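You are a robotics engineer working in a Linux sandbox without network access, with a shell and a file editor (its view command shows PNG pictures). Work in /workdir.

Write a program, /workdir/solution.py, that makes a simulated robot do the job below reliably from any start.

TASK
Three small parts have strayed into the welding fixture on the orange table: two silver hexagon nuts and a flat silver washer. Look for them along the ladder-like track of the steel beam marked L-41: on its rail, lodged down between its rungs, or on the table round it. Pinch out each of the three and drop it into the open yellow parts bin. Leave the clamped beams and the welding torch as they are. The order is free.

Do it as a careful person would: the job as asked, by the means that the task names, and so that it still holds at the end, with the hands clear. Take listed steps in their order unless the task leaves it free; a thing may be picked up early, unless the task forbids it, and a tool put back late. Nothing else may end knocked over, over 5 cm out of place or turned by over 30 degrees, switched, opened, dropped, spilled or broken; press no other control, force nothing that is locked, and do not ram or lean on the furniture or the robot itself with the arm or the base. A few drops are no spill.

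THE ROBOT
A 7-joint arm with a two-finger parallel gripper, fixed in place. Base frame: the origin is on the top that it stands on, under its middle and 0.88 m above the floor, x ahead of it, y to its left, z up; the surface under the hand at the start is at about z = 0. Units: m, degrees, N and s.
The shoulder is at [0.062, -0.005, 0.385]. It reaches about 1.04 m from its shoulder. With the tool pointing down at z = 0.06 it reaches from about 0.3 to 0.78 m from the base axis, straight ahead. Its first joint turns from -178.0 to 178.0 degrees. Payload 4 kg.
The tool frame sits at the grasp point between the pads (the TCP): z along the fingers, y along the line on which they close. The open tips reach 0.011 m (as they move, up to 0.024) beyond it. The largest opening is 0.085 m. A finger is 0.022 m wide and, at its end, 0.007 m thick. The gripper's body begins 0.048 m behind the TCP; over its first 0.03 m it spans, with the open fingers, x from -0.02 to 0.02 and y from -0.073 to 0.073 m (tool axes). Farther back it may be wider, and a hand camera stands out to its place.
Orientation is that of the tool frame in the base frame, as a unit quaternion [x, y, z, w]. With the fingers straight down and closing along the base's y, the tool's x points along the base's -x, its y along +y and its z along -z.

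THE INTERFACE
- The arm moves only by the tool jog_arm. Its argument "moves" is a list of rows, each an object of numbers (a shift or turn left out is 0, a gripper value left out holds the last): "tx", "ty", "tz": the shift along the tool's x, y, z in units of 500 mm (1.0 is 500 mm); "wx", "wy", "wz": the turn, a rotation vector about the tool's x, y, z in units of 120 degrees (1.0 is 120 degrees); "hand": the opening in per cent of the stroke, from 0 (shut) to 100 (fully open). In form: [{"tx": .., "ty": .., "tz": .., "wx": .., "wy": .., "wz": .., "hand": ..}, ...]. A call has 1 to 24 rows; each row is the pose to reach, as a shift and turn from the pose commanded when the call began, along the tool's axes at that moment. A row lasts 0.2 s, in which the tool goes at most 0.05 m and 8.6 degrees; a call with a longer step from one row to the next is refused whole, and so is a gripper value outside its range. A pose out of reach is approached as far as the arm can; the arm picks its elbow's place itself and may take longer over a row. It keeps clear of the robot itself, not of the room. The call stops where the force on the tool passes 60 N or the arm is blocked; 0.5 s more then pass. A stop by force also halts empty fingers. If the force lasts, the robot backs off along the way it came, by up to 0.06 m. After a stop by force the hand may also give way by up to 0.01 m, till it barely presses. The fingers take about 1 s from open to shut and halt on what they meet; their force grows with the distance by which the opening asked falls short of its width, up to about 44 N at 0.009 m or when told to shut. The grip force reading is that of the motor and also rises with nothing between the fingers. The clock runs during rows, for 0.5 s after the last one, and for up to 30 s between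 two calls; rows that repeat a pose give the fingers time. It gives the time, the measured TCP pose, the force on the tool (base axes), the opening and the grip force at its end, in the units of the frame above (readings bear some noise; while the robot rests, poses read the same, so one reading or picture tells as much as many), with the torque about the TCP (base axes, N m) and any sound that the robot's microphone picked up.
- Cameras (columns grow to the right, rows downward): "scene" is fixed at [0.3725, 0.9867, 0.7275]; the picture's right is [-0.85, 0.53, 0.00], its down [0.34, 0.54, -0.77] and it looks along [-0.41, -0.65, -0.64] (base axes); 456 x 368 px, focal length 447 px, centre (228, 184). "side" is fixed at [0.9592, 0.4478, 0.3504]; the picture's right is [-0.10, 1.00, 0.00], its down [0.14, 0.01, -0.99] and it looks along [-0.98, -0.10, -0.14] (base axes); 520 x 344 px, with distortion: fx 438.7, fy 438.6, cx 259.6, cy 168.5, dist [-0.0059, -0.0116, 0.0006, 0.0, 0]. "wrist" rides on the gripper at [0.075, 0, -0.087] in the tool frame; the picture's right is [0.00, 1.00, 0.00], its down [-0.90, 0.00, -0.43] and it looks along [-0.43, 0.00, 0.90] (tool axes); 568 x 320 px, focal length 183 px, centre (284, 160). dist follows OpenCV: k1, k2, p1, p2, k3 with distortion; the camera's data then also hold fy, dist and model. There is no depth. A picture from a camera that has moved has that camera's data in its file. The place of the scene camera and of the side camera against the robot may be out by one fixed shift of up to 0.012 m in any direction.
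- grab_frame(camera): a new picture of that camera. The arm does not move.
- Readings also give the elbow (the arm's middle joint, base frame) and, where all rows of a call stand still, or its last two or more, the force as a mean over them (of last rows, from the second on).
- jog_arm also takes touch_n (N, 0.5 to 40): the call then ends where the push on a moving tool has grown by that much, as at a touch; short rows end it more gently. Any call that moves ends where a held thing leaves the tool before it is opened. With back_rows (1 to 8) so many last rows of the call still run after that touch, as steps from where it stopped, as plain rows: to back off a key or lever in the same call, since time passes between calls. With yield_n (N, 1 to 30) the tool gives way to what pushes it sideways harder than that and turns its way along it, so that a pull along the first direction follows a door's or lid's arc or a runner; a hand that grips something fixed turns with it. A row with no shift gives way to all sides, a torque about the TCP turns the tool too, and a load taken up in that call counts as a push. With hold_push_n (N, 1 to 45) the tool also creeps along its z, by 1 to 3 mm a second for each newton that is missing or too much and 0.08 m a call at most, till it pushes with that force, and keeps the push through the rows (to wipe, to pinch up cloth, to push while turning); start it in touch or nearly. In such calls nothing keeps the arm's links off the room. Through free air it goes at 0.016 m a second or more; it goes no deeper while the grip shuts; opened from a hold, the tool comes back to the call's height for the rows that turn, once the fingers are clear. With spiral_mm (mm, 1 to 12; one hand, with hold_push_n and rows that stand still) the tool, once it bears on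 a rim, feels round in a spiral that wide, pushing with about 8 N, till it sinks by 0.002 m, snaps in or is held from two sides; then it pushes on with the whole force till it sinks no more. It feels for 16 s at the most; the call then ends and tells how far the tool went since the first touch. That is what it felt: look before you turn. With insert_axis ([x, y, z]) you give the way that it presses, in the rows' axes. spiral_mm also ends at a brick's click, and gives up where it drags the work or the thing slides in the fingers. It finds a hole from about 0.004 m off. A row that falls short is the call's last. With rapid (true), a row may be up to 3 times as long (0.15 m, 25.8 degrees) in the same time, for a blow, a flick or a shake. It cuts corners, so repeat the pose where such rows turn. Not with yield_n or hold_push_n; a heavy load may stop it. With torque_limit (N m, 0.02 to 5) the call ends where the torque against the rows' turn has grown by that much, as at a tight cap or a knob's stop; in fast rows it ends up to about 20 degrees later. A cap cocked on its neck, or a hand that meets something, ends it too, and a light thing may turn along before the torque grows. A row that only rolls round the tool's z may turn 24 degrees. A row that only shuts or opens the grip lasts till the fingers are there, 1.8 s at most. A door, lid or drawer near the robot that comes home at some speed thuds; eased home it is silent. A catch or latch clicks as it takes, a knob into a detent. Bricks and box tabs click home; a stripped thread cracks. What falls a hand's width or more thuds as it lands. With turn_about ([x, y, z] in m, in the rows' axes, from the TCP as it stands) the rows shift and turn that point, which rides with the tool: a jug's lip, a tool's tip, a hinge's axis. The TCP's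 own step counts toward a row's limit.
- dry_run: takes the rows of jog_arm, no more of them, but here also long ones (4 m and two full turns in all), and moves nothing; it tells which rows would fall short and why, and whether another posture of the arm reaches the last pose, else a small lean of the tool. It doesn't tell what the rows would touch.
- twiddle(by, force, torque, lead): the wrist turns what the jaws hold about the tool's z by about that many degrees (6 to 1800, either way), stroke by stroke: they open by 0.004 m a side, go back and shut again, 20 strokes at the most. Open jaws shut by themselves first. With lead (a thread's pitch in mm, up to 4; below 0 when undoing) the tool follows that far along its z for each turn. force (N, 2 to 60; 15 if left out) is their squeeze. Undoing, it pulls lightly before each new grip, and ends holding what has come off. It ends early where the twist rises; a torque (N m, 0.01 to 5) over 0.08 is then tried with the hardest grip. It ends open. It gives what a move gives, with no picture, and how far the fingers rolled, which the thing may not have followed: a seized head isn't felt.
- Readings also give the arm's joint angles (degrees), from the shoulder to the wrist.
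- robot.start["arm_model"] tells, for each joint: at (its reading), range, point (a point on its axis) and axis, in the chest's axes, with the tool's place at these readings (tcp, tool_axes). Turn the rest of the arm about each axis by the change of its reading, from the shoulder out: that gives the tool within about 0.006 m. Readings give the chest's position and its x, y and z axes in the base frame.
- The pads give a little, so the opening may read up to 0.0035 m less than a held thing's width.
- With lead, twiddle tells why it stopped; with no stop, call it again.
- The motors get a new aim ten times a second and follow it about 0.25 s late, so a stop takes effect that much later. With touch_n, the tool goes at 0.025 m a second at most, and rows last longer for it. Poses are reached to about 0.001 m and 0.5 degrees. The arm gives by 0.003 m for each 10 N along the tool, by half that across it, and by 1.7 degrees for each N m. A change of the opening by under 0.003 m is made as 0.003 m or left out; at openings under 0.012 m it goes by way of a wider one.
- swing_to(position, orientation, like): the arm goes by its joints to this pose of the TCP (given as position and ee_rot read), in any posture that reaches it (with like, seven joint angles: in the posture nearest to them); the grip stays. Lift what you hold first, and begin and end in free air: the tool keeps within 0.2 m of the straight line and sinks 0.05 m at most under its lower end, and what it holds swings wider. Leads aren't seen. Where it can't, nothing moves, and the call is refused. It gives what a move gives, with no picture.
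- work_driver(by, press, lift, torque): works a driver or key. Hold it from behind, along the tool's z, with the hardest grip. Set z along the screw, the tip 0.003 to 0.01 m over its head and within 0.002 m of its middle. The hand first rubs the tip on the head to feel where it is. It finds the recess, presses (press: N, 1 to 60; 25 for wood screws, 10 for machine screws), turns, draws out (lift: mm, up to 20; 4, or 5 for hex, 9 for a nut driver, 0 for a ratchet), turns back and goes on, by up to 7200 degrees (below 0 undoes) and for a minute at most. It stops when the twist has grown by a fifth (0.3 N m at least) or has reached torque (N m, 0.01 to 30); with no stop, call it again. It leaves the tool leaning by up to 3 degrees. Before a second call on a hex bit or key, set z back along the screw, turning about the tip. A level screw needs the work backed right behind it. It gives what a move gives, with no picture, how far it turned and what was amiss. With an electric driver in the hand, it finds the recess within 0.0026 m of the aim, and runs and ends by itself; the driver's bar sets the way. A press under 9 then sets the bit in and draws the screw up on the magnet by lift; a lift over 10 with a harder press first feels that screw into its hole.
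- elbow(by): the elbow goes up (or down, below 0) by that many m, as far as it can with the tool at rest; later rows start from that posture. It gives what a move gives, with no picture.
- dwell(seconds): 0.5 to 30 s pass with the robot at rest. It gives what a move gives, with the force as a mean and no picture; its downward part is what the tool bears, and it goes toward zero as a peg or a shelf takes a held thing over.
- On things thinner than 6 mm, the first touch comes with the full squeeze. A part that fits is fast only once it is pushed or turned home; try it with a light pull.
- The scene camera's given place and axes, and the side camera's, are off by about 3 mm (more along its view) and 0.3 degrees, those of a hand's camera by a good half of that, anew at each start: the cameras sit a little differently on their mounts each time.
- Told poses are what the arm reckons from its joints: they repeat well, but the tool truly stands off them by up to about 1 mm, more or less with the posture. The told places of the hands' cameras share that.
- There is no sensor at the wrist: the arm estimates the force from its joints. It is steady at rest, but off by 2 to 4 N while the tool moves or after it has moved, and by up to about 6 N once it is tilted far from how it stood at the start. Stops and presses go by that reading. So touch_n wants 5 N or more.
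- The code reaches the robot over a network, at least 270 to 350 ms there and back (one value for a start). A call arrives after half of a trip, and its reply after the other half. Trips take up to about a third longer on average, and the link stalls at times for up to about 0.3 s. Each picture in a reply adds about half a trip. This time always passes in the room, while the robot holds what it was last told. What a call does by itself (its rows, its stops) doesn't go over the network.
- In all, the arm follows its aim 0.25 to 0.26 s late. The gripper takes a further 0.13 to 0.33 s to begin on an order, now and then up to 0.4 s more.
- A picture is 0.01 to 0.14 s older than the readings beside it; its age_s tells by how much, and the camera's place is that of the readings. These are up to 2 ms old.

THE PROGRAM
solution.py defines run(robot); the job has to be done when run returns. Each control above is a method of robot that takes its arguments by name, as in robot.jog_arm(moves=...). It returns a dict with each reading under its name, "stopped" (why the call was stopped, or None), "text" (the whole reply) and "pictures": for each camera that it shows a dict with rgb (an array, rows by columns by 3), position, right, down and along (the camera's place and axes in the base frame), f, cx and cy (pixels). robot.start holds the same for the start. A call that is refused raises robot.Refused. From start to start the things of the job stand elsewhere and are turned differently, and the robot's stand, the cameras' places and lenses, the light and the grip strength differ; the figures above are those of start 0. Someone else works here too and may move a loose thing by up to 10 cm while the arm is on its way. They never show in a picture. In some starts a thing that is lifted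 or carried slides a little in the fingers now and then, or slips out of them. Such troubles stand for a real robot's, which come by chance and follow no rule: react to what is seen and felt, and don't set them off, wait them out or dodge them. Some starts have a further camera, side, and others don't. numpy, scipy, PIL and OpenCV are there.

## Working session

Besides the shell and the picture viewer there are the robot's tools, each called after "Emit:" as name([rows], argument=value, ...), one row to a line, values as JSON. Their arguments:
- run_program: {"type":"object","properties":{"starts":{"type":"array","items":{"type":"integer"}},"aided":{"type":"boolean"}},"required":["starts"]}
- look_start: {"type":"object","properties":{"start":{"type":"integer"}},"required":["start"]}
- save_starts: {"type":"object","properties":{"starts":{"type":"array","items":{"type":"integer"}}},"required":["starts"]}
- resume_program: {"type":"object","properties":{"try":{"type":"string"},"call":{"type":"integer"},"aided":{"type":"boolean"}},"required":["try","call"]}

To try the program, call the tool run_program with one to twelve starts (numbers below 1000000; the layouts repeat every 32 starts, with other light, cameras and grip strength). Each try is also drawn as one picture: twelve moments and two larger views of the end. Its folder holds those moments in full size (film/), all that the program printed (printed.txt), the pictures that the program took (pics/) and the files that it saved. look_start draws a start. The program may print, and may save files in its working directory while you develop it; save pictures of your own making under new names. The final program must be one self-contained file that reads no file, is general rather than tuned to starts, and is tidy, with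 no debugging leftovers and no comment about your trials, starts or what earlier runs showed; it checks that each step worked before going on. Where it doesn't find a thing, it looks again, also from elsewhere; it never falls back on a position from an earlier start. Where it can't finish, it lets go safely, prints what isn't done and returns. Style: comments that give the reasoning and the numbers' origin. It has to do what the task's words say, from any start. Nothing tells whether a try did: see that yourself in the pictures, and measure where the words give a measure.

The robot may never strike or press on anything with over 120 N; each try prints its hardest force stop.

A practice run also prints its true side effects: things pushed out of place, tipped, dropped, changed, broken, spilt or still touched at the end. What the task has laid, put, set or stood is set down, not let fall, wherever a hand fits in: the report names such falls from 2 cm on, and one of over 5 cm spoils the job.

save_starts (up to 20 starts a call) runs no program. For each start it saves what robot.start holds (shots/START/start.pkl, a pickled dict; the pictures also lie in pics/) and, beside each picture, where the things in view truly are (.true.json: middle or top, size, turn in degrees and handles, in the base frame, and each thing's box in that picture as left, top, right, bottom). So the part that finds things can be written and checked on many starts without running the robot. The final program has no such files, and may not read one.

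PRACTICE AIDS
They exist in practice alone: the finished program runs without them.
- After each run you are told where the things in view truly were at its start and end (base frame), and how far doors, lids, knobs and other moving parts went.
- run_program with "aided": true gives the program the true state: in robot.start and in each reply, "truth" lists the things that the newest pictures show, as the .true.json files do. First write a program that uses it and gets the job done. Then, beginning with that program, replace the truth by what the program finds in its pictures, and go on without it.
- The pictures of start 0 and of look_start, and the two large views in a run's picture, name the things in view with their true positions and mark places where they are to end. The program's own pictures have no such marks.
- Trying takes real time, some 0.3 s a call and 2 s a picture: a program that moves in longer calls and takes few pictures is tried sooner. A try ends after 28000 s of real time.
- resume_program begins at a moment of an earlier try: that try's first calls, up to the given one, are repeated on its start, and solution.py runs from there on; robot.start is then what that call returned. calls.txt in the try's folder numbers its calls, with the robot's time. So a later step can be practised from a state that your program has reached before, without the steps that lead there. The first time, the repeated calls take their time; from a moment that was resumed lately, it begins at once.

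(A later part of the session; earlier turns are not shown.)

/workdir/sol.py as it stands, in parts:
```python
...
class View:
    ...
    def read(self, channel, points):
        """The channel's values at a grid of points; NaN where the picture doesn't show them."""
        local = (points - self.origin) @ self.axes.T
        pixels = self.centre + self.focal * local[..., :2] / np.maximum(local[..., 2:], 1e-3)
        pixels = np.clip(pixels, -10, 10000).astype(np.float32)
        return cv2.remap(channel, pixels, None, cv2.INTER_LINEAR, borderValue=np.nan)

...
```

Emit:
run_program(starts=[0,3,4,5,7,8,10,11,12,15,16,17], aided=true)

```text
start 0: the program ran to its end; ended at 234 s after 136 calls; force stops 0; side effects: none; picture: runs/014_start0/film.png
truly, at the start (base frame, m): nut middle [0.235, 0.45, 0.004], turned -90.0 degrees; parts bin middle [-0.009, 0.538, 0.063], turned -178.0 degrees; nut middle [0.202, 0.615, 0.074], turned -90.0 degrees; washer middle [0.192, 0.315, 0.071], turned -90.0 degrees; side pusher pad middle [0.307, 0.215, 0.05], slid to 0.001 (shut -0.022, open 0.003)
truly, at the end (base frame, m): nut middle [0.028, 0.607, 0.012], turned 2.0 degrees; parts bin middle [0.039, 0.572, 0.063], turned -179.0 degrees; nut middle [0.04, 0.631, 0.008], turned -22.0 degrees; washer middle [0.038, 0.572, 0.005], turned -88.0 degrees; steel beam workpiece middle [0.222, 0.465, 0.045], turned -90.0 degrees
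truly, parts that move: side pusher pad slides from -22 (shut) to 3 (open) mm: 1 at the start, 1 to 1 on the way, 1 at the end; toggle clamp arm turns from -3 (shut) to 78 (open) degrees: -0.1 at the start, -0.1 to -0.1 on the way, -0.1 at the end; clamp piston rod slides from -4 (shut) to 50 (open) mm: -0.1 at the start, -0.1 to -0.1 on the way, -0.1 at the end; welding torch trigger slides from 0 (shut) to 4 (open) mm: -0 at the start, -0 to -0 on the way, -0 at the end; side pusher valve lever turns from -50 (shut) to 50 (open) degrees: 50 at the start, 50 to 50 on the way, 50 at the end
Found no way into the bin with the washer.
forced drop at [0.2011, 0.6139, 0.1747]
The nut slipped out of the fingers.
The nut slipped out of the fingers.
forced drop at [-0.0079, 0.5838, 0.2567]
.py", line 996, in work
    self.fetch(self.leads.pop(0))
    ~~~~~~~~~~^^^^^^^^^^^^^^^^^^^
  File "solution.py", line 977, in fetch
    self.look_into_bin()
    ~~~~~~~~~~~~~~~~~~^^
  File "solution.py", line 720, in look_into_bin
    view = self.arm.look_from(at_height(self.bin.centre, height) + 0.015 * heading(yaw), yaw)
  File "solution.py", line 495, in look_from
    self.travel(pose)
    ~~~~~~~~~~~^^^^^^
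  File "solution.py", line 478, in travel
    return self.move(goal, step)
           ~~~~~~~~~^^^^^^^^^^^^
  File "solution.py", line 465, in move
    raise Slipped
<run_path>.Slipped

start 3: the program ran to its end; ended at 211 s after 113 calls; force stops 0; side effects: none; picture: runs/014_start3/film.png
truly, at the start (base frame, m): nut middle [0.235, 0.45, 0.004], turned -90.0 degrees; parts bin middle [0.001, 0.578, 0.063], turned -66.0 degrees; nut middle [0.202, 0.615, 0.074], turned -90.0 degrees; washer middle [0.192, 0.315, 0.071], turned -90.0 degrees
truly, at the end (base frame, m): nut middle [-0.037, 0.56, 0.008], turned 3.0 degrees; parts bin middle [0.001, 0.578, 0.063], turned -66.0 degrees; nut middle [0.027, 0.582, 0.008], turned -110.0 degrees; washer middle [0.001, 0.576, 0.005], turned 24.0 degrees; side pusher pad middle [0.307, 0.675, 0.05], slid to 0.001 (shut -0.022, open 0.003); steel beam workpiece middle [0.222, 0.465, 0.045], turned -90.0 degrees
truly, parts that move: side pusher pad slides from -22 (shut) to 3 (open) mm: 1 at the start, 1 to 1 on the way, 1 at the end; toggle clamp arm turns from -3 (shut) to 78 (open) degrees: -0.1 at the start, -0.1 to -0.1 on the way, -0.1 at the end; clamp piston rod slides from -4 (shut) to 50 (open) mm: -0.1 at the start, -0.1 to -0.1 on the way, -0.1 at the end; welding torch trigger slides from 0 (shut) to 4 (open) mm: -0 at the start, -0 to -0 on the way, -0 at the end; side pusher valve lever turns from -50 (shut) to 50 (open) degrees: 50 at the start, 50 to 50 on the way, 50 at the end
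forced drop at [0.1747, 0.4899, 0.1744]
The nut slipped out of the fingers.
forced drop at [0.1909, 0.5223, 0.1739]
The nut slipped out of the fingers.
forced drop at [0.0791, 0.6202, 0.1748]
The nut slipped out of the fingers.
Done: both nuts and the washer lie in the bin.

start 4: the program ran to its end; ended at 302 s after 171 calls; force stops 0; side effects: none; picture: runs/014_start4/film.png
truly, at the start (base frame, m): nut middle [0.235, 0.4, 0.004], turned -90.0 degrees; parts bin middle [0.052, 0.641, 0.063], turned 169.0 degrees; nut middle [0.202, 0.565, 0.074], turned -90.0 degrees; washer middle [0.192, 0.265, 0.071], turned -90.0 degrees; steel beam workpiece middle [0.222, 0.415, 0.045], turned -90.0 degrees
truly, at the end (base frame, m): nut middle [0.22, 0.684, 0.004], turned -75.0 degrees; parts bin middle [0.052, 0.641, 0.063], turned 169.0 degrees; nut middle [0.022, 0.63, 0.008], turned -154.0 degrees; washer middle [0.047, 0.643, 0.005], turned -112.0 degrees; side pusher pad middle [0.307, 0.625, 0.05], slid to 0.001 (shut -0.022, open 0.003); toggle clamp arm middle [0.131, 0.995, 0.133], turned to -0.1 degrees (shut -3.0, open 78.0); steel beam workpiece middle [0.222, 0.415, 0.045], turned -90.0 degrees; clamp piston rod middle [0.04, 0.995, 0.088], slid to -0.0001 (shut -0.004, open 0.05)
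truly, parts that move: side pusher pad slides from -22 (shut) to 3 (open) mm: 1 at the start, 0.8 to 1 on the way, 1 at the end; clamp piston rod slides from -4 (shut) to 50 (open) mm: -0.1 at the start, -0.1 to -0.1 on the way, -0.1 at the end; toggle clamp arm turns from -3 (shut) to 78 (open) degrees: -0.1 at the start, -0.1 to -0.1 on the way, -0.1 at the end; side pusher valve lever turns from -50 (shut) to 50 (open) degrees: 50 at the start, 50 to 50 on the way, 50 at the end
The jaws found no washer.
Drawing the washer into the open.
forced drop at [0.0595, 0.679, 0.1742]
The nut slipped out of the fingers.
forced drop at [0.1672, 0.5563, 0.1732]
The nut slipped out of the fingers.
The hand has no room at the nut.
The hand has no room at the nut.
The hand has no room at the nut.
The hand has no room at the nut.
Not done: 2 of the 3 parts were seen in the bin, 1 let go in it.

start 5: the program ran to its end; ended at 261 s after 136 calls; force stops 0; side effects: none; picture: runs/014_start5/film.png
truly, at the start (base frame, m): nut middle [0.235, 0.4, 0.004], turned -90.0 degrees; parts bin middle [0.01, 0.732, 0.063], turned 45.0 degrees; nut middle [0.202, 0.565, 0.074], turned -90.0 degrees; washer middle [0.192, 0.265, 0.071], turned -90.0 degrees; steel beam workpiece middle [0.222, 0.415, 0.045], turned -90.0 degrees; side pusher pad middle [0.307, 0.165, 0.05], slid to 0.001 (shut -0.022, open 0.003)
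truly, at the end (base frame, m): nut middle [0.035, 0.761, 0.008], turned 102.0 degrees; parts bin middle [0.01, 0.732, 0.063], turned 45.0 degrees; nut middle [0.035, 0.703, 0.008], turned 154.0 degrees; washer middle [0.011, 0.73, 0.005], turned -45.0 degrees; clamp piston rod middle [0.04, 0.995, 0.088], slid to -0.0001 (shut -0.004, open 0.05); toggle clamp arm middle [0.131, 0.995, 0.133], turned to -0.1 degrees (shut -3.0, open 78.0); side pusher pad middle [0.307, 0.625, 0.05], slid to 0.001 (shut -0.022, open 0.003); steel beam workpiece middle [0.222, 0.415, 0.045], turned -90.0 degrees
truly, parts that move: side pusher pad slides from -22 (shut) to 3 (open) mm: 1 at the start, 1 to 1 on the way, 1 at the end; clamp piston rod slides from -4 (shut) to 50 (open) mm: -0.1 at the start, -0.1 to -0.1 on the way, -0.1 at the end; toggle clamp arm turns from -3 (shut) to 78 (open) degrees: -0.1 at the start, -0.1 to -0.1 on the way, -0.1 at the end; side pusher valve lever turns from -50 (shut) to 50 (open) degrees: 50 at the start, 50 to 50 on the way, 50 at the end
forced drop at [0.2352, 0.3958, 0.1447]
The nut slipped out of the fingers.
Drawing the nut into the open.
forced drop at [0.2419, 0.3849, 0.1245]
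The nut slipped out of the fingers.
Done: both nuts and the washer lie in the bin.

start 7: the program ran to its end; ended at 515 s after 274 calls; force stops 0; side effects: none; picture: runs/014_start7/film.png
truly, at the start (base frame, m): nut middle [0.235, 0.4, 0.004], turned -90.0 degrees; parts bin middle [-0.006, 0.746, 0.063], turned -171.0 degrees; nut middle [0.202, 0.565, 0.074], turned -90.0 degrees; washer middle [0.192, 0.265, 0.071], turned -90.0 degrees; steel beam workpiece middle [0.221, 0.415, 0.045], turned -90.0 degrees; side pusher pad middle [0.307, 0.625, 0.05], slid to 0.001 (shut -0.022, open 0.003); side pusher pad middle [0.307, 0.165, 0.05], slid to 0.001 (shut -0.022, open 0.003)
truly, at the end (base frame, m): nut middle [0.225, 0.448, 0.008], turned -97.0 degrees; parts bin middle [-0.006, 0.746, 0.063], turned -171.0 degrees; nut middle [-0.003, 0.81, 0.008], turned -79.0 degrees; washer middle [-0.01, 0.766, 0.005], turned -80.0 degrees; side pusher pad middle [0.307, 0.165, 0.05], slid to 0.001 (shut -0.022, open 0.003); welding torch trigger middle [0.38, 0.025, 0.017], slid to -0.0 (shut 0.0, open 0.004); welding torch middle [0.369, -0.013, 0.016], turned -50.0 degrees; steel beam workpiece middle [0.221, 0.415, 0.045], turned -90.0 degrees; welding torch nozzle middle [0.334, -0.153, 0.016], turned -50.0 degrees; steel beam workpiece middle [0.571, 0.415, 0.045], turned -90.0 degrees; toggle clamp arm middle [0.131, -0.235, 0.133], turned to -0.1 degrees (shut -3.0, open 78.0)
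truly, parts that move: side pusher pad slides from -22 (shut) to 3 (open) mm: 1 at the start, 1 to 1 on the way, 1 at the end; clamp piston rod slides from -4 (shut) to 50 (open) mm: -0.1 at the start, -0.1 to -0.1 on the way, -0.1 at the end; toggle clamp arm turns from -3 (shut) to 78 (open) degrees: -0.1 at the start, -0.1 to -0.1 on the way, -0.1 at the end; welding torch trigger slides from 0 (shut) to 4 (open) mm: -0 at the start, -0 to -0 on the way, -0 at the end; side pusher valve lever turns from -50 (shut) to 50 (open) degrees: 50 at the start, 50 to 50 on the way, 50 at the end
The hand met something on its way down to the nut.
forced drop at [0.2341, 0.3978, 0.1738]
The nut slipped out of the fingers.
Drawing the nut into the open.
Drawing the nut into the open.
Drawing the nut into the open.
Drawing the nut into the open.
Drawing the nut into the open.
Drawing the nut into the open.
The hand has no room at the nut.
The hand has no room at the nut.
The nut no longer shows where it was.
The hand met something on its way down to the nut.
The hand met something on its way down to the nut.
The nut no longer shows where it was.
Not done: 2 of the 3 parts were seen in the bin, 2 let go in it.

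start 8: the program ran to its end; ended at 241 s after 129 calls; force stops 0; side effects: none; picture: runs/014_start8/film.png
truly, at the start (base frame, m): nut middle [0.235, 0.4, 0.004], turned -90.0 degrees; parts bin middle [0.013, 0.706, 0.063], turned -140.0 degrees; nut middle [0.202, 0.565, 0.074], turned -90.0 degrees; washer middle [0.192, 0.265, 0.071], turned -90.0 degrees; steel beam workpiece middle [0.221, 0.415, 0.045], turned -90.0 degrees; side pusher pad middle [0.307, 0.165, 0.05], slid to 0.001 (shut -0.022, open 0.003); side pusher pad middle [0.307, 0.625, 0.05], slid to 0.001 (shut -0.022, open 0.003)
truly, at the end (base frame, m): nut middle [0.233, 0.436, 0.008], turned 157.0 degrees; parts bin middle [0.013, 0.706, 0.063], turned -140.0 degrees; nut middle [-0.01, 0.739, 0.012], turned -36.0 degrees; washer middle [0.015, 0.705, 0.005], turned -50.0 degrees; steel beam workpiece middle [0.221, 0.415, 0.045], turned -90.0 degrees; side pusher pad middle [0.307, 0.625, 0.05], slid to 0.001 (shut -0.022, open 0.003); side pusher pad middle [0.307, 0.165, 0.05], slid to 0.001 (shut -0.022, open 0.003); steel beam workpiece middle [0.571, 0.415, 0.045], turned -90.0 degrees
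truly, parts that move: side pusher pad slides from -22 (shut) to 3 (open) mm: 1 at the start, 1 to 1 on the way, 1 at the end; clamp piston rod slides from -4 (shut) to 50 (open) mm: -0.1 at the start, -0.1 to -0.1 on the way, -0.1 at the end; toggle clamp arm turns from -3 (shut) to 78 (open) degrees: -0.1 at the start, -0.1 to -0.1 on the way, -0.1 at the end
forced drop at [0.2021, 0.5638, 0.1745]
The nut slipped out of the fingers.
forced drop at [0.2359, 0.3973, 0.1451]
The nut slipped out of the fingers.
Not done: 2 of the 3 parts were seen in the bin, 2 let go in it.

start 10: the program ran to its end; ended at 247 s after 137 calls; force stops 0; side effects: none; picture: runs/014_start10/film.png
truly, at the start (base frame, m): nut middle [0.35, -0.235, 0.004], turned 180.0 degrees; parts bin middle [0.609, 0.037, 0.063], turned -84.0 degrees; nut middle [0.515, -0.202, 0.074], turned 180.0 degrees; washer middle [0.215, -0.192, 0.071], turned 180.0 degrees
truly, at the end (base frame, m): nut middle [0.657, 0.028, 0.012], turned 118.0 degrees; parts bin middle [0.609, 0.037, 0.063], turned -84.0 degrees; nut middle [0.563, 0.033, 0.008], turned 33.0 degrees; washer middle [0.608, 0.037, 0.005], turned 6.0 degrees; toggle clamp arm middle [0.945, -0.131, 0.133], turned to -0.1 degrees (shut -3.0, open 78.0); steel beam workpiece middle [0.365, -0.222, 0.045], turned 180.0 degrees; clamp piston rod middle [0.945, -0.04, 0.088], slid to -0.0001 (shut -0.004, open 0.05)
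truly, parts that move: side pusher pad slides from -22 (shut) to 3 (open) mm: 1 at the start, 1 to 1 on the way, 1 at the end; clamp piston rod slides from -4 (shut) to 50 (open) mm: -0.1 at the start, -0.1 to -0.1 on the way, -0.1 at the end; toggle clamp arm turns from -3 (shut) to 78 (open) degrees: -0.1 at the start, -0.1 to -0.1 on the way, -0.1 at the end; side pusher valve lever turns from -50 (shut) to 50 (open) degrees: 50 at the start, 50 to 50 on the way, 50 at the end; welding torch trigger slides from 0 (shut) to 4 (open) mm: -0 at the start, -0 to -0 on the way, -0 at the end
forced drop at [0.515, -0.2014, 0.1745]
The nut slipped out of the fingers.
forced drop at [0.5288, -0.1736, 0.1744]
The nut slipped out of the fingers.
forced drop at [0.535, -0.1624, 0.1744]
The nut slipped out of the fingers.
Done: both nuts and the washer lie in the bin.

start 11: the program ran to its end; ended at 309 s after 174 calls; force stops 0; side effects: none; picture: runs/014_start11/film.png
truly, at the start (base frame, m): nut middle [0.235, 0.4, 0.004], turned -90.0 degrees; parts bin middle [0.022, 0.607, 0.063], turned 13.0 degrees; nut middle [0.202, 0.565, 0.074], turned -90.0 degrees; washer middle [0.192, 0.265, 0.071], turned -90.0 degrees; steel beam workpiece middle [0.222, 0.415, 0.045], turned -90.0 degrees; side pusher pad middle [0.307, 0.625, 0.05], slid to 0.001 (shut -0.022, open 0.003); side pusher pad middle [0.307, 0.165, 0.05], slid to 0.001 (shut -0.022, open 0.003)
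truly, at the end (base frame, m): nut middle [0.03, 0.652, 0.008], turned -78.0 degrees; parts bin middle [0.023, 0.608, 0.063], turned 13.0 degrees; nut middle [0.037, 0.571, 0.008], turned -151.0 degrees; washer middle [0.023, 0.608, 0.005], turned 104.0 degrees; side pusher pad middle [0.307, 0.625, 0.05], slid to 0.001 (shut -0.022, open 0.003); steel beam workpiece middle [0.222, 0.415, 0.045], turned -90.0 degrees; toggle clamp arm middle [0.131, 0.995, 0.133], turned to -0.1 degrees (shut -3.0, open 78.0); clamp piston rod middle [0.04, 0.995, 0.088], slid to -0.0001 (shut -0.004, open 0.05)
truly, parts that move: side pusher pad slides from -22 (shut) to 3 (open) mm: 1 at the start, 1 to 1 on the way, 1 at the end; toggle clamp arm turns from -3 (shut) to 78 (open) degrees: -0.1 at the start, -0.1 to -0.1 on the way, -0.1 at the end; clamp piston rod slides from -4 (shut) to 50 (open) mm: -0.1 at the start, -0.1 to -0.1 on the way, -0.1 at the end
The jaws found no nut.
forced drop at [0.1474, 0.6071, 0.1747]
The nut slipped out of the fingers.
The hand met something on its way down to the nut.
forced drop at [0.1126, 0.6745, 0.1743]
The nut slipped out of the fingers.
forced drop at [0.1125, 0.6711, 0.124]
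The nut slipped out of the fingers.
Done: both nuts and the washer lie in the bin.

start 12: the program ran to its end; ended at 348 s after 175 calls; force stops 0; side effects: none; picture: runs/014_start12/film.png
truly, at the start (base frame, m): nut middle [0.235, 0.4, 0.004], turned -90.0 degrees; parts bin middle [0.001, 0.765, 0.063], turned 138.0 degrees; nut middle [0.202, 0.565, 0.074], turned -90.0 degrees; washer middle [0.192, 0.265, 0.071], turned -90.0 degrees; side pusher pad middle [0.307, 0.165, 0.05], slid to 0.001 (shut -0.022, open 0.003); steel beam workpiece middle [0.572, 0.415, 0.045], turned -90.0 degrees; side pusher pad middle [0.657, 0.165, 0.05], slid to 0.001 (shut -0.022, open 0.003)
truly, at the end (base frame, m): nut middle [0.067, 0.774, 0.008], turned -35.0 degrees; parts bin middle [0.001, 0.765, 0.063], turned 138.0 degrees; nut middle [0.003, 0.812, 0.012], turned 57.0 degrees; washer middle [0.009, 0.761, 0.005], turned 48.0 degrees; side pusher pad middle [0.307, 0.165, 0.05], slid to 0.001 (shut -0.022, open 0.003); steel beam workpiece middle [0.222, 0.415, 0.045], turned -90.0 degrees; welding torch trigger middle [0.38, 0.025, 0.017], slid to -0.0 (shut 0.0, open 0.004); welding torch middle [0.369, -0.013, 0.016], turned -50.0 degrees
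truly, parts that move: side pusher pad slides from -22 (shut) to 3 (open) mm: 1 at the start, 1 to 1 on the way, 1 at the end; clamp piston rod slides from -4 (shut) to 50 (open) mm: -0.1 at the start, -0.1 to -0.1 on the way, -0.1 at the end; toggle clamp arm turns from -3 (shut) to 78 (open) degrees: -0.1 at the start, -0.1 to -0.1 on the way, -0.1 at the end; side pusher valve lever turns from -50 (shut) to 50 (open) degrees: 50 at the start, 50 to 50 on the way, 50 at the end; welding torch trigger slides from 0 (shut) to 4 (open) mm: -0 at the start, -0 to -0 on the way, -0 at the end
forced drop at [0.2058, 0.5654, 0.1738]
The nut slipped out of the fingers.
forced drop at [0.2059, 0.5684, 0.174]
The nut slipped out of the fingers.
Not done: 2 of the 3 parts were seen in the bin, 3 let go in it.

start 15: the program ran to its end; ended at 260 s after 155 calls; force stops 0; side effects: none; picture: runs/014_start15/film.png
truly, at the start (base frame, m): nut middle [0.235, 0.4, 0.004], turned -90.0 degrees; parts bin middle [0.031, 0.637, 0.063], turned 173.0 degrees; nut middle [0.202, 0.565, 0.074], turned -90.0 degrees; washer middle [0.192, 0.265, 0.071], turned -90.0 degrees; side pusher pad middle [0.307, 0.165, 0.05], slid to 0.001 (shut -0.022, open 0.003); steel beam workpiece middle [0.571, 0.415, 0.045], turned -90.0 degrees; steel beam workpiece middle [0.221, 0.415, 0.045], turned -90.0 degrees; side pusher pad middle [0.307, 0.625, 0.05], slid to 0.001 (shut -0.022, open 0.003)
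truly, at the end (base frame, m): nut middle [0.03, 0.642, 0.008], turned 79.0 degrees; parts bin middle [0.031, 0.637, 0.063], turned 173.0 degrees; nut middle [0.049, 0.676, 0.008], turned -92.0 degrees; washer middle [0.017, 0.68, 0.005], turned -100.0 degrees; side pusher pad middle [0.307, 0.625, 0.05], slid to 0.001 (shut -0.022, open 0.003); steel beam workpiece middle [0.221, 0.415, 0.045], turned -90.0 degrees; toggle clamp arm middle [0.131, 0.995, 0.133], turned to -0.1 degrees (shut -3.0, open 78.0); steel beam workpiece middle [0.571, 0.415, 0.045], turned -90.0 degrees; clamp piston rod middle [0.04, 0.995, 0.088], slid to -0.0001 (shut -0.004, open 0.05)
truly, parts that move: side pusher pad slides from -22 (shut) to 3 (open) mm: 1 at the start, 1 to 1 on the way, 1 at the end; clamp piston rod slides from -4 (shut) to 50 (open) mm: -0.1 at the start, -0.1 to -0.1 on the way, -0.1 at the end; toggle clamp arm turns from -3 (shut) to 78 (open) degrees: -0.1 at the start, -0.1 to -0.1 on the way, -0.1 at the end; side pusher valve lever turns from -50 (shut) to 50 (open) degrees: 50 at the start, 50 to 50 on the way, 50 at the end; toggle clamp arm turns from -3 (shut) to 78 (open) degrees: -0.1 at the start, -0.1 to -0.1 on the way, -0.1 at the end; toggle clamp arm turns from -3 (shut) to 78 (open) degrees: -0.1 at the start, -0.1 to -0.1 on the way, -0.1 at the end
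The jaws found no washer.
forced drop at [0.1342, 0.6024, 0.1749]
The nut slipped out of the fingers.
forced drop at [0.0564, 0.6302, 0.1754]
The nut slipped out of the fingers.
Done: both nuts and the washer lie in the bin.

start 16: the program ran to its end; ended at 237 s after 127 calls; force stops 0; side effects: none; picture: runs/014_start16/film.png
truly, at the start (base frame, m): nut middle [0.235, 0.4, 0.004], turned -90.0 degrees; parts bin middle [0.006, 0.721, 0.063], turned -100.0 degrees; nut middle [0.202, 0.565, 0.074], turned -90.0 degrees; washer middle [0.192, 0.265, 0.071], turned -90.0 degrees; steel beam workpiece middle [0.222, 0.415, 0.045], turned -90.0 degrees
truly, at the end (base frame, m): nut middle [0.235, 0.489, 0.004], turned 63.0 degrees; parts bin middle [0.011, 0.666, 0.063], turned -103.0 degrees; nut middle [0.057, 0.647, 0.008], turned -39.0 degrees; washer middle [0.011, 0.664, 0.005], turned -12.0 degrees; side pusher pad middle [0.307, 0.625, 0.05], slid to 0.001 (shut -0.022, open 0.003); steel beam workpiece middle [0.222, 0.415, 0.045], turned -90.0 degrees
truly, parts that move: side pusher pad slides from -22 (shut) to 3 (open) mm: 1 at the start, 1 to 1 on the way, 1 at the end; clamp piston rod slides from -4 (shut) to 50 (open) mm: -0.1 at the start, -0.1 to -0.1 on the way, -0.1 at the end; toggle clamp arm turns from -3 (shut) to 78 (open) degrees: -0.1 at the start, -0.1 to -0.1 on the way, -0.1 at the end; side pusher valve lever turns from -50 (shut) to 50 (open) degrees: 50 at the start, 50 to 50 on the way, 50 at the end
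forced drop at [0.0233, 0.6585, 0.1751]
The nut slipped out of the fingers.
forced drop at [0.236, 0.3963, 0.1751]
The nut slipped out of the fingers.
The hand has no room at the nut.
The hand has no room at the nut.
The hand has no room at the nut.
Not done: 2 of the 3 parts were seen in the bin, 1 let go in it.

start 17: the program ran to its end; ended at 190 s after 113 calls; force stops 0; side effects: none; picture: runs/014_start17/film.png
truly, at the start (base frame, m): nut middle [0.235, 0.45, 0.004], turned -90.0 degrees; parts bin middle [0.043, 0.687, 0.063], turned -164.0 degrees; nut middle [0.202, 0.615, 0.074], turned -90.0 degrees; washer middle [0.192, 0.315, 0.071], turned -90.0 degrees; steel beam workpiece middle [0.222, 0.465, 0.045], turned -90.0 degrees; side pusher pad middle [0.307, 0.675, 0.05], slid to 0.001 (shut -0.022, open 0.003)
truly, at the end (base frame, m): nut middle [-0.005, 0.67, 0.012], turned -169.0 degrees; parts bin middle [0.043, 0.687, 0.063], turned -164.0 degrees; nut middle [0.059, 0.714, 0.008], turned 47.0 degrees; washer middle [0.044, 0.688, 0.005], turned -77.0 degrees; steel beam workpiece middle [0.222, 0.465, 0.045], turned -90.0 degrees; side pusher pad middle [0.307, 0.675, 0.05], slid to 0.001 (shut -0.022, open 0.003); clamp piston rod middle [0.04, 1.045, 0.088], slid to -0.0001 (shut -0.004, open 0.05); toggle clamp arm middle [0.131, 1.045, 0.133], turned to -0.1 degrees (shut -3.0, open 78.0)
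truly, parts that move: side pusher pad slides from -22 (shut) to 3 (open) mm: 1 at the start, 1 to 1 on the way, 1 at the end; clamp piston rod slides from -4 (shut) to 50 (open) mm: -0.1 at the start, -0.1 to -0.1 on the way, -0.1 at the end; toggle clamp arm turns from -3 (shut) to 78 (open) degrees: -0.1 at the start, -0.1 to -0.1 on the way, -0.1 at the end; side pusher valve lever turns from -50 (shut) to 50 (open) degrees: 50 at the start, 50 to 50 on the way, 50 at the end
The jaws found no washer.
forced drop at [0.1806, 0.5613, 0.1757]
The nut slipped out of the fingers.
forced drop at [0.0778, 0.7007, 0.174]
The nut slipped out of the fingers.
forced drop at [0.0316, 0.724, 0.1759]
The nut slipped out of the fingers.
Done: both nuts and the washer lie in the bin.
```

```bash
cd /workdir; cat > lg.sh <<'E'
#!/bin/bash
# lg.sh run start from to : log without plain jogs
grep -v "^   jog [0-9]* [0-9]* {}  t .*\]  $" runs/$1_start$2/log.txt | sed -n "$3,$4p" | sed -e "s/'//g" -e 's/position: //; s/kind: //g; s/score: //g; s/centre: //; s/ose now lies on the row.*/TOUCH/' | cut -c1-${5:-210}
E
chmod +x lg.sh; ./lg.sh 014 0 18 62
```

```text
sightings [{nut, top: [0.2367, 0.4508, 0.008], 183.2771}, {washer, top: [0.1923, 0.3164, 0.0725], 128.4395}] 2.5s
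sightings [{washer, top: [0.1924, 0.3173, 0.0725], 103.5703}, {nut, top: [0.238, 0.4013, 0.078], 94.6086}] 2.2s
   pic 17 #7 [(nut, [0.235, 0.45, 0.004], 0), (par, [-0.009, 0.538, 0.063], 0), (nut, [0.202, 0.615, 0.074], 0), (was, [0.192, 0.315, 0.071], 0)]
sightings [{nut, top: [0.2365, 0.4518, 0.008], 210.0339}, {washer, top: [0.1933, 0.3162, 0.0725], 86.3516}] 1.1s
   pic 19 #8 [(nut, [0.235, 0.45, 0.004], 0), (par, [-0.009, 0.538, 0.063], 0), (nut, [0.202, 0.615, 0.074], 0), (was, [0.192, 0.315, 0.071], 0)]
   pic 21 #9 [(nut, [0.235, 0.45, 0.004], 0), (par, [-0.009, 0.538, 0.063], 0), (nut, [0.202, 0.615, 0.074], 0), (was, [0.192, 0.315, 0.071], 0)]
   pic 23 #10 [(nut, [0.235, 0.45, 0.004], 0), (par, [-0.009, 0.538, 0.063], 0), (nut, [0.202, 0.615, 0.074], 0), (was, [0.192, 0.315, 0.071], 0)]
measure [{washer, top: [0.1913, 0.3142, 0.0736], 105.9473}, [-0.0022, 0.0022]] 0.3s
fit_beam {origin: [0.2403, 0.4429, 0.0], angle: 0.0, 0.6732} 0.8s
plan_grasp {[0.1913, 0.3142, 0.0935], yaw: 0.0, lean: [0.0, 0.0, 0.0]} 0.0s
   jog 24 1 {} 32.0 t 45.4 [0.2644, 0.2929, 0.1834] F [-0.4, 0.3, 1.0] 0.0318 0.1 [17, 40, -55, 120, 48, 45, 60]  
   pic 26 #11 [(nut, [0.235, 0.45, 0.004], 0), (par, [-0.009, 0.538, 0.063], 0), (nut, [0.202, 0.615, 0.074], 0), (was, [0.192, 0.315, 0.071], 0)]
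   jog 27 2 {touch_n: 8}  t 54.4 [0.1915, 0.3142, 0.099] F [-1.3, 0.8, 1.1] 0.0318 0.1 [64, 39, -4, 127, 9, 15, -76]  
   jog 28 11 {touch_n: 5}  t 57.2 [0.1916, 0.3147, 0.0936] F [-0.7, 0.8, 0.8] 0.0318 0.0 [64, 40, -4, 127, 9, 13, -76] TOUCH
feel_down True 3.1s
   jog 29 1 {} 23.3 t 58.7 [0.1918, 0.3148, 0.0941] F [0.2, 0.1, 1.8] 0.0241 2.9 [64, 40, -4, 127, 9, 13, -76]  
pick True 10.3s
plan_release {[-0.0067, 0.5387, 0.0635], yaw: 362.0, lean: [-0.0, 0.0, 0.0]} 0.0s
   pic 32 #12 [(nut, [0.235, 0.45, 0.004], 0), (par, [-0.009, 0.538, 0.063], 0), (nut, [0.202, 0.615, 0.074], 0), (was, [-0.007, 0.539, 0.152], 0)]
fit_bin {[-0.0091, 0.5361, 0.0], angle: 272.0, 0.5512} 0.2s
   jog 33 1 {touch_n: 6}  t 66.5 [-0.0061, 0.5389, 0.1348] F [-1.0, 0.9, 2.3] 0.0241 2.8 [94, 49, -4, 85, 4, 46, -98]  
   pic 34 #13 [(nut, [0.235, 0.45, 0.004], 0), (par, [0.039, 0.572, 0.063], 0), (nut, [0.202, 0.615, 0.074], 0), (was, [-0.006, 0.539, 0.112], 0)]
fit_bin {[0.0048, 0.5691, 0.0], angle: 272.0, 0.4305} 0.2s
plan_release {[0.0048, 0.5691, 0.0635], yaw: 362.0, lean: [-0.0, 0.0, 0.0]} 0.0s
   pic 37 #14 [(nut, [0.235, 0.45, 0.004], 0), (par, [0.039, 0.572, 0.063], 0), (nut, [0.202, 0.615, 0.074], 0), (was, [0.005, 0.571, 0.152], 0)]
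fit_bin {[0.0372, 0.5702, 0.0], angle: 272.0, 0.5216} 0.2s
plan_release {[0.0372, 0.5702, 0.0635], yaw: 362.0, lean: [-0.0, 0.0, 0.0]} 0.0s
   pic 39 #15 [(nut, [0.235, 0.45, 0.004], 0), (par, [0.039, 0.572, 0.063], 0), (nut, [0.202, 0.615, 0.074], 0), (was, [0.037, 0.57, 0.152], 0)]
fit_bin {[0.0547, 0.5699, 0.0], angle: 269.0, 0.5171} 0.3s
plan_release {[0.0547, 0.5699, 0.0635], yaw: 359.0, lean: [-0.0, 0.0, 0.0]} 0.0s
   pic 41 #16 [(nut, [0.235, 0.45, 0.004], 0), (par, [0.039, 0.572, 0.063], 0), (nut, [0.202, 0.615, 0.074], 0), (was, [0.055, 0.57, 0.153], 0)]
fit_bin {[0.0348, 0.5692, 0.0], angle: 272.0, 0.4979} 0.3s
plan_release {[0.0348, 0.5692, 0.0635], yaw: 362.0, lean: [-0.0, 0.0, 0.0]} 0.0s
   pic 43 #17 [(nut, [0.235, 0.45, 0.004], 0), (par, [0.039, 0.572, 0.063], 0), (nut, [0.202, 0.615, 0.074], 0), (was, [0.035, 0.57, 0.152], 0)]
fit_bin {[0.0547, 0.5724, 0.0], angle: 272.0, 0.5461} 0.4s
plan_release {[0.0547, 0.5724, 0.0635], yaw: 362.0, lean: [-0.0, 0.0, 0.0]} 0.0s
   pic 45 #18 [(nut, [0.235, 0.45, 0.004], 0), (par, [0.039, 0.572, 0.063], 0), (nut, [0.202, 0.615, 0.074], 0), (was, [0.055, 0.573, 0.153], 0)]
fit_bin {[0.0348, 0.5692, 0.0], angle: 272.0, 0.5045} 0.4s
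deliver False 18.0s
   jog 47 3 {touch_n: 6}  t 84.4 [0.1911, 0.3149, 0.0939] F [-0.7, 0.5, 1.5] 0.0241 2.5 [65, 40, -3, 127, 7, 14, -74]  
   jog 48 1 {} 32.1 t 85.9 [0.1911, 0.3149, 0.0939] F [-0.7, 0.3, 1.4] 0.0315 0.1 [65, 40, -3, 127, 7, 14, -74]  
   pic 51 #19 [(nut, [0.235, 0.45, 0.004], 0), (par, [0.039, 0.572, 0.063], 0), (nut, [0.202, 0.615, 0.074], 0), (was, [0.191, 0.315, 0.071], 0)]
fit_bin {[0.0372, 0.5718, 0.0], angle: 272.0, 0.8299} 1.0s
parts_in_bin [] 0.0s
   pic 53 #20 [(nut, [0.235, 0.45, 0.004], 0), (par, [0.039, 0.572, 0.063], 0), (nut, [0.202, 0.615, 0.074], 0), (was, [0.191, 0.315, 0.071], 0)]
```

```bash
cd /workdir; cat > lg.sh <<'E'
#!/bin/bash
# lg.sh run start from to : log without plain jogs; truth only where it changes
python3 - "$@" <<'P'
import sys,re
a=sys.argv; out=[]; last=None; lastb=None
for l in open(f'runs/{a[1]}_start{a[2]}/log.txt').read().split('\n'):
    if re.match(r'   jog \d+ \d+ \{\}  t .*\]  $',l): continue
    if l.startswith('   pic'):
        t=l.split(' ',6)[6]
        if t==last: continue
        last=t
    if l.startswith(('fit_beam','fit_bin','plan_release','feel_down')) and 'v' not in a[5:]: continue
    if l.startswith('   jog'):
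        l=re.sub(r' \[[-\d, ]+\] (?!F)',' ',l); l=re.sub(r'ose now lies on the row.*','TOUCH',l); l=re.sub(r'; the commanded.*one','',l)
    l=re.sub(r"'(position|kind|score|centre|top)': ","",l).replace("'","").replace(', ',' ')
    l=re.sub(r'(\d\d\.\d)\d+',r'\1',l); l=re.sub(r' \d+\.\ds$','',l)
    out.append(l.strip())
print('\n'.join(f'{i} {l[:230]}' for i,l in enumerate(out) if int(a[3])<=i<=int(a[4])))
P
E
./lg.sh 014 4 8 75
```

```text
8 plan_grasp {[0.1916 0.2647 0.0935] yaw: 0.0 lean: [0.0 0.0 0.0]}
9 jog 24 1 {} 32.0 t 43.1 [0.2598 0.2372 0.1829] F [0.3 0.7 -0.8] 0.0325 0.0
10 jog 27 2 {touch_n: 8}  t 51.7 [0.1914 0.2648 0.1] F [0.5 0.9 1.4] 0.0325 0.0
11 jog 28 12 {touch_n: 5}  t 54.8 [0.1914 0.2655 0.0934] F [0.7 0.5 1.7] 0.0325 0.0 TOUCH
12 jog 29 1 {} 23.3 t 56.2 [0.1914 0.266 0.0939] F [0.7 1.2 2.2] 0.0235 0.5
13 jog 30 1 {} 28.0 t 57.6 [0.1911 0.2643 0.0939] F [1.5 -0.2 3.0] 0.0277 0.1
14 jog 31 1 {} 23.1 t 58.8 [0.1919 0.2653 0.094] F [0.2 0.9 0.6] 0.0235 0.2
15 jog 32 1 {} 28.0 t 60.1 [0.1916 0.2646 0.0938] F [0.2 0.0 1.9] 0.0277 0.1
16 jog 33 1 {} 22.9 t 61.3 [0.1905 0.2653 0.0939] F [-0.1 1.1 1.2] 0.0227 0.4
17 jog 34 1 {} 28.0 t 62.5 [0.1906 0.2652 0.0935] F [0.6 0.4 3.0] 0.0277 0.4
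18 jog 35 1 {} 22.7 t 64.4 [0.1915 0.2657 0.0942] F [1.1 0.3 2.7] 0.0227 0.3
19 jog 36 1 {} 28.0 t 65.8 [0.1915 0.2652 0.0939] F [0.8 -0.6 3.1] 0.0277 0.1
20 jog 37 1 {} 22.5 t 67.0 [0.1916 0.2654 0.0942] F [1.0 1.2 1.3] 0.0227 0.3
21 jog 38 1 {} 32.0 t 68.4 [0.1914 0.2649 0.0935] F [1.4 -0.5 1.5] 0.0316 0.0
22 pick False
23 pic 41 #12 [(nut [0.235 0.4 0.004] 0) (par [0.052 0.641 0.063] 0) (nut [0.202 0.565 0.074] 0) (was [0.184 0.203 0.071] 0)]
24 sightings [{nut [0.2341 0.4 0.008] 151.0} {washer [0.1837 0.2032 0.0725] 132.7} {nut [0.2209 0.1948 0.083] 80.2}]
25 measure [{washer [0.1841 0.202 0.0712] 133.3} [0.0 -0.0]]
26 plan_grasp None
27 plan_drag [{[0.1862 0.202 0.0976] yaw: 0.0 lean: [-5.0 -0.0 0.0]} [0.05 0.0 0.0]]
28 jog 44 1 {} 0.0 t 75.9 [0.1091 0.2485 0.1825] F [0.8 1.9 0.6] 0.0 30.5
29 jog 47 1 {touch_n: 8}  t 80.1 [0.186 0.2018 0.1038] F [-0.2 -0.1 0.5] 0.0 30.4
30 jog 48 12 {touch_n: 5}  t 82.7 [0.1867 0.2023 0.0974] F [1.3 0.3 0.6] 0.0 28.6 TOUCH
31 jog 50 13 {touch_n: 20}  t 87.1 [0.2358 0.2013 0.0934] F [-0.2 1.4 0.4] 0.0 30.5
32 drag None
33 pic 53 #14 [(nut [0.235 0.4 0.004] 0) (par [0.052 0.641 0.063] 0) (nut [0.202 0.565 0.074] 0) (was [0.235 0.199 0.021] 180)]
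34 sightings [{nut [0.225 0.1988 0.078] 179.9} {nut [0.2226 0.3476 0.078] 90.8}]
35 measure [{washer [0.2352 0.1972 0.0223] 186.1} [0.0006 0.0009]]
36 find_rungs [0.103]
37 plan_grasp {[0.2352 0.1972 0.0433] yaw: 0.0 lean: [0.0 0.0 0.0]}
38 jog 58 1 {} 32.0 t 97.2 [0.1501 0.2441 0.1825] F [0.5 -1.1 0.6] 0.0319 0.1
39 jog 62 2 {touch_n: 8}  t 104.2 [0.2354 0.1989 0.0499] F [1.1 0.3 0.3] 0.0319 0.0
40 jog 63 12 {touch_n: 5}  t 107.1 [0.2354 0.1983 0.0436] F [1.2 1.5 0.4] 0.0319 0.3 TOUCH
41 jog 64 1 {} 23.3 t 108.5 [0.2354 0.1986 0.0441] F [0.8 1.7 1.4] 0.0241 2.4
42 pick True
43 pic 67 #18 [(nut [0.235 0.4 0.004] 0) (par [0.052 0.641 0.063] 0) (nut [0.202 0.565 0.074] 0) (was [0.052 0.644 0.15] 180)]
44 jog 68 1 {touch_n: 6}  t 118.4 [0.0507 0.6435 0.135] F [0.7 -0.1 0.8] 0.0241 3.0
45 pic 69 #19 [(nut [0.235 0.4 0.004] 0) (par [0.052 0.641 0.063] 0) (nut [0.202 0.565 0.074] 0) (was [0.05 0.644 0.112] 179)]
46 jog 70 2 {touch_n: 6}  t 122.7 [0.0504 0.643 0.0629] F [1.2 -0.2 1.6] 0.0241 2.5
47 jog 71 1 {} 32.0 t 124.1 [0.0505 0.6431 0.0632] F [0.8 -0.1 0.6] 0.0316 0.1
48 deliver True
49 pic 74 #20 [(nut [0.235 0.4 0.004] 0) (par [0.052 0.641 0.063] 0) (nut [0.202 0.565 0.074] 0) (was [0.05 0.643 0.005] 180)]
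50 parts_in_bin [[0.0495 0.6431 0.008]]
51 sightings [{nut [0.2025 0.5635 0.078] 120.0} {nut [0.2265 0.4435 0.078] 50.7} {nut [0.2229 0.6991 0.083] 78.3}]
52 measure [{nut [0.2017 0.5649 0.0772] 124.9} [-0.0 0.0]]
53 plan_grasp {[0.2017 0.5649 0.0939] yaw: 0.0 lean: [0.0 0.0 0.0]}
54 jog 81 1 {} 27.0 t 136.1 [0.1283 0.6085 0.1823] F [0.9 0.1 0.0] 0.0269 0.1
55 jog 84 2 {touch_n: 8}  t 141.6 [0.2029 0.5647 0.0994] F [0.5 0.2 1.4] 0.0269 0.0
56 jog 85 11 {touch_n: 5}  t 144.6 [0.2029 0.5651 0.0937] F [0.6 -0.1 0.6] 0.0269 0.3 TOUCH
57 jog 86 1 {} 0.0 t 146.0 [0.2029 0.5651 0.0941] F [0.1 0.1 1.2] 0.0188 38.0
58 pick True
59 pic 90 #25 [(nut [0.235 0.4 0.004] 0) (par [0.052 0.641 0.063] 0) (nut [0.022 0.63 0.008] 0) (was [0.047 0.643 0.005] 180)]
60 parts_in_bin [[0.0464 0.6431 0.008] [0.0215 0.6299 0.008]]
61 sightings [{nut [0.2353 0.3999 0.008] 185.1}]
62 measure [{nut [0.2351 0.3996 0.0077] 186.4} [0.0 -0.0]]
63 find_rungs [-0.099 0.071]
64 plan_grasp {[0.2351 0.3975 0.0256] yaw: 0.0 lean: [-0.0 5.0 0.0]}
65 jog 97 1 {} 27.0 t 161.6 [0.1605 0.4448 0.1824] F [0.9 -0.6 0.0] 0.0277 0.0
66 jog 101 3 {touch_n: 8}  t 169.2 [0.234 0.3974 0.0318] F [1.5 1.2 1.0] 0.0277 0.1
67 jog 102 12 {touch_n: 5}  t 172.2 [0.2346 0.3977 0.0253] F [0.4 -0.4 1.4] 0.0277 0.2 TOUCH
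68 jog 103 1 {} 0.0 t 173.8 [0.2346 0.3977 0.0255] F [1.7 0.0 1.4] 0.0188 37.6
69 pick True
70 pic 107 #30 [(nut [0.22 0.684 0.004] 180) (par [0.052 0.641 0.063] 0) (nut [0.022 0.63 0.008] 0) (was [0.047 0.643 0.005] 180)]
71 parts_in_bin [[0.0462 0.6431 0.008] [0.0216 0.6296 0.008]]
72 sightings []
73 sightings []
74 sightings []
75 sightings []
```

```bash
cd /workdir; ./lg.sh 014 4 76 100 | cut -c1-200; echo; ./lg.sh 014 8 58 100| cut -c1-200
```

```text
76 sightings [{nut [0.2203 0.6882 0.013] 62.0}]
77 sightings []
78 sightings []
79 sightings []
80 sightings [{nut [0.221 0.6888 0.013] 60.4} {nut [0.2246 0.7992 0.083] 57.2}]
81 measure [{nut [0.2215 0.689 0.0138] 88.4} [0.0002 -0.0006]]
82 find_rungs [-0.0201]
83 plan_grasp None
84 plan_drag None
85 sightings [{nut [0.2191 0.6848 0.008] 47.5} {nut [0.2263 0.8192 0.083] 89.8} {nut [0.2515 0.8192 0.083] 74.9}]
86 measure None
87 sightings [{nut [0.2198 0.6891 0.013] 47.4}]
88 measure [{nut [0.2208 0.6917 0.0132] 75.7} [0.0007 -0.0029]]
89 find_rungs [-0.023]
90 plan_grasp None
91 plan_drag None
92 sightings []
93 sightings [{nut [0.2211 0.6888 0.013] 54.6}]
94 sightings []
95 sightings []
96 sightings []
97 sightings [{nut [0.2198 0.6886 0.013] 66.3}]
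98 measure [{nut [0.2214 0.688 0.0069] 86.9} [-0.0001 0.0002]]
99 find_rungs [-0.019]
100 plan_grasp None

58 sightings []
59 sightings []
60 sightings []
61 sightings [{nut [0.2335 0.4312 0.013] 73.5}]
62 sightings []
63 sightings []
64 sightings []
65 sightings []
66 sightings [{nut [0.2338 0.436 0.013] 75.8}]
67 sightings []
68 sightings []
69 sightings []
70 sightings []
71 sightings [{nut [0.2347 0.431 0.013] 78.1}]
72 sightings []
73 sightings []
74 sightings []
75 
```

```bash
cd /workdir; ./lg.sh 014 7 52 112 | cut -c1-170
```

```text
52 jog 85 12 {touch_n: 5}  t 152.1 [0.2343 0.3987 0.0249] F [-0.4 -0.1 0.2] 0.0275 0.0 TOUCH
53 jog 86 1 {} 0.0 t 153.7 [0.2344 0.3987 0.0251] F [0.8 -1.1 0.9] 0.0187 30.7
54 pic 89 #30 [(nut [0.225 0.445 0.008] 90) (par [-0.006 0.746 0.063] 0) (nut [-0.003 0.81 0.008] 0) (was [-0.01 0.766 0.005] 0)]
55 parts_in_bin [[-0.0027 0.8102 0.008] [-0.0102 0.7663 0.008]]
56 sightings []
57 sightings [{nut [0.2256 0.4441 0.013] 138.6}]
58 measure [{nut [0.2246 0.4457 0.0118] 113.4} [-0.0003 0.0002]]
59 find_rungs [-0.143 0.026]
60 plan_grasp None
61 plan_drag [{[0.2297 0.437 0.039] yaw: 0.0 lean: [-5.0 21.0 -0.0]} [0.0129 -0.0483 0.0]]
62 jog 98 1 {} 0.0 t 184.8 [0.1495 0.4884 0.1829] F [0.3 -0.9 0.6] 0.0 25.1
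63 jog 101 3 {touch_n: 8}  t 191.7 [0.23 0.4374 0.0451] F [0.3 2.2 1.2] 0.0 24.7
64 jog 102 12 {touch_n: 5}  t 194.5 [0.2299 0.4371 0.0398] F [0.4 1.4 1.6] 0.0 25.1 TOUCH
65 jog 104 13 {touch_n: 20}  t 199.0 [0.2421 0.3893 0.0367] F [0.7 3.2 3.3] 0.0 25.0
66 drag None
67 pic 107 #35 [(nut [0.226 0.446 0.008] 90) (par [-0.006 0.746 0.063] 0) (nut [-0.003 0.81 0.008] 0) (was [-0.01 0.766 0.005] 0)]
68 sightings [{nut [0.2267 0.4454 0.013] 135.6}]
69 measure [{nut [0.2258 0.4447 0.0227] 135.4} [0.0 0.0001]]
70 find_rungs [-0.142 0.027]
71 plan_grasp None
72 plan_drag [{[0.2258 0.4388 0.0479] yaw: 0.0 lean: [-0.0 14.0 0.0]} [0.0129 -0.0483 0.0]]
73 jog 112 1 {} 0.0 t 217.2 [0.1516 0.4901 0.1826] F [0.2 -1.8 1.1] 0.0 24.9
74 jog 115 2 {touch_n: 8}  t 225.1 [0.2262 0.4389 0.0535] F [0.0 0.0 2.0] 0.0 25.2
75 jog 116 11 {touch_n: 5}  t 228.2 [0.2263 0.4392 0.0453] F [0.7 -2.0 2.9] 0.0 21.4 TOUCH
76 jog 118 13 {touch_n: 20}  t 232.9 [0.2376 0.3905 0.0423] F [1.0 1.3 0.6] 0.0 24.9
77 drag None
78 sightings [{nut [0.2263 0.4455 0.013] 143.5}]
79 measure [{nut [0.2255 0.4455 0.0168] 142.4} [-0.0 -0.0001]]
80 find_rungs [-0.1429 0.0261]
81 plan_grasp None
82 plan_drag [{[0.2277 0.4368 0.039] yaw: 0.5 lean: [-5.1831 20.9 -0.0]} [0.0134 -0.0482 0.0]]
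83 jog 126 1 {} 0.0 t 252.3 [0.1512 0.4903 0.1824] F [-0.6 -0.3 0.8] 0.0 24.8
84 jog 129 3 {touch_n: 8}  t 260.3 [0.2283 0.4373 0.0444] F [2.6 1.0 1.6] 0.0 25.0
85 jog 130 11 {touch_n: 5}  t 263.1 [0.228 0.4371 0.0398] F [0.6 0.5 2.7] 0.0 24.9 TOUCH
86 jog 132 13 {touch_n: 20}  t 267.6 [0.2411 0.389 0.0367] F [-0.3 3.2 1.0] 0.0 24.9
87 drag None
88 pic 135 #41 [(nut [0.225 0.448 0.008] 90) (par [-0.006 0.746 0.063] 0) (nut [-0.003 0.81 0.008] 0) (was [-0.01 0.766 0.005] 0)]
89 sightings [{nut [0.2252 0.4472 0.013] 116.3}]
90 measure [{nut [0.225 0.4457 0.0287] 126.7} [0.0 0.0]]
91 find_rungs [-0.1441 0.0259]
92 plan_grasp None
93 plan_drag [{[0.225 0.4397 0.0529] yaw: 90.2 lean: [0.0 0.0 0.0]} [0.0132 -0.0482 0.0]]
94 jog 140 1 {} 0.0 t 282.3 [0.1496 0.491 0.1821] F [-0.2 -1.4 0.5] 0.0 24.6
95 jog 143 2 {touch_n: 8}  t 290.4 [0.2248 0.4393 0.0593] F [0.1 -0.6 0.3] 0.0 25.5
96 jog 144 12 {touch_n: 5}  t 292.6 [0.2255 0.4399 0.0552] F [0.5 -0.5 2.6] 0.0 25.0 TOUCH
97 jog 146 13 {touch_n: 20}  t 297.1 [0.2371 0.3915 0.0513] F [0.7 -0.3 1.1] 0.0 25.1
98 drag None
99 sightings [{nut [0.2258 0.4464 0.013] 115.9}]
100 measure [{nut [0.2253 0.4457 0.0226] 115.5} [0.0 -0.0]]
101 find_rungs [-0.143 0.026]
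102 plan_grasp None
103 plan_drag [{[0.2253 0.437 0.0477] yaw: 0.25 lean: [-0.0916 20.9 0.0]} [0.0132 -0.0482 0.0]]
104 jog 154 1 {} 0.0 t 315.9 [0.1502 0.4912 0.1828] F [0.6 -1.2 1.5] 0.0 25.1
105 jog 157 2 {touch_n: 8}  t 322.4 [0.2249 0.4368 0.0541] F [-0.6 0.3 3.7] 0.0 24.9
106 jog 158 12 {touch_n: 5}  t 325.3 [0.2262 0.4365 0.0469] F [0.8 0.5 1.2] 0.0 24.8 TOUCH
107 jog 160 13 {touch_n: 20}  t 329.8 [0.2367 0.3891 0.044] F [1.2 2.4 0.4] 0.0 25.0
108 drag None
109 sightings [{nut [0.2249 0.4459 0.013] 121.8}]
110 measure [{nut [0.225 0.446 0.0264] 124.2} [0.0 -0.0002]]
111 find_rungs [-0.1439 0.0251]
112 plan_grasp None
```

```bash
cd /workdir; cat > t4.py <<'E'
import glob,re,sys
for d in sorted(sum([glob.glob(f'runs/{r}_*') for r in sys.argv[1:]],[])):
    seq=None
    for l in open(d+'/log.txt'):
        m=re.match(r'   jog \d+ \d+ \{.*?\} (\S*) t (\S+) \[.*?\] F \[.*?\] (\S+) (\S+) ',l)
        if not m: 
            if seq is not None and l.startswith('   pic'):
                z=[float(x) for x in re.findall(r"'nut', \[\S+ \S+ (\S+?)\]",l)]
                if z and max(z)>0.1: seq.append('z%.0f'%(1000*(max(z)-tz)))
            continue
        tz=float(re.search(r't \S+ \[\S+ \S+ (\S+)\]',l)[1])
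        if m[1]=='0.0' and float(m[3])>0.005: seq=[]; f=m[4]
        if seq is not None:
            if m[1] not in('','0.0') or 'left the tool' in l:
                print(d[5:],f,' '.join(seq),'LOST' if 'left the' in l else ''); seq=None
            else: seq.append('%.1f'%(1000*float(m[3])))
E
python3 t4.py 010 011 012
```

```text
010_start0 43.3 18.9 18.9 18.9 z-20 18.9 
010_start0 43.6 18.9 18.9 18.9 z-20 16.4 
010_start10 41.9 18.8 18.8 18.0 18.0 z-20 18.0 
010_start10 41.9 18.8 18.8 18.8 18.8 z-20 18.8 
010_start12 25.9 18.8 18.8 18.8 z-19 18.8 
010_start12 25.6 18.8 18.8 18.8 z-20 18.8 
012_start1 23.0 18.9 18.9 18.9 z-21 18.9 z-21 LOST
012_start1 22.9 18.9 18.9 LOST
012_start13 21.2 18.8 18.8 18.8 18.8 z-20 18.8 z-20 18.8 
012_start13 21.9 18.8 18.8 18.8 z-20 18.8 z-21 18.8 
012_start14 34.9 18.7 18.7 18.7 z-20 18.7 z-19 18.7 
012_start14 34.8 18.7 18.7 18.7 z-20 18.7 z-20 18.7 
012_start18 35.8 18.9 18.9 18.9 z-23 18.9 z-21 18.9 
012_start18 36.5 18.9 18.9 LOST
012_start2 24.8 18.7 18.7 18.7 z-21 LOST
012_start2 24.8 18.7 18.7 18.7 z-20 18.7 z-19 18.7 
012_start22 30.0 18.9 18.9 18.9 z-21 18.9 z-22 18.9 
012_start22 29.5 18.9 18.9 16.5 z-19 16.5 z-20 16.5 
012_start24 36.3 18.7 18.7 18.7 18.7 z-20 18.7 z-19 18.7 
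012_start24 35.5 18.7 18.7 18.7 z-20 18.7 z-20 18.7 
012_start26 32.0 18.7 18.7 18.7 z-21 18.7 z-20 18.7 
012_start26 31.5 18.7 18.7 18.7 z-22 18.7 z-22 18.7 
012_start30 41.2 18.7 18.7 18.7 z-20 18.7 z-20 18.7 
012_start30 42.0 18.7 18.7 18.7 18.7 z-21 18.7 z-20 18.7 
012_start31 20.7 18.8 18.4 18.4 z-20 18.4 z-18 18.4 
012_start31 21.0 18.8 18.8 18.8 z-21 18.4 z-22 18.4 
012_start6 37.5 18.8 18.8 16.4 z-19 16.4 z-19 16.4 
012_start6 37.9 18.8 18.8 16.4 z-19 16.4 z-18 16.0 
012_start9 30.4 18.9 18.9 18.9 z-20 18.9 z-20 18.9 
012_start9 31.1 18.9 LOST
```

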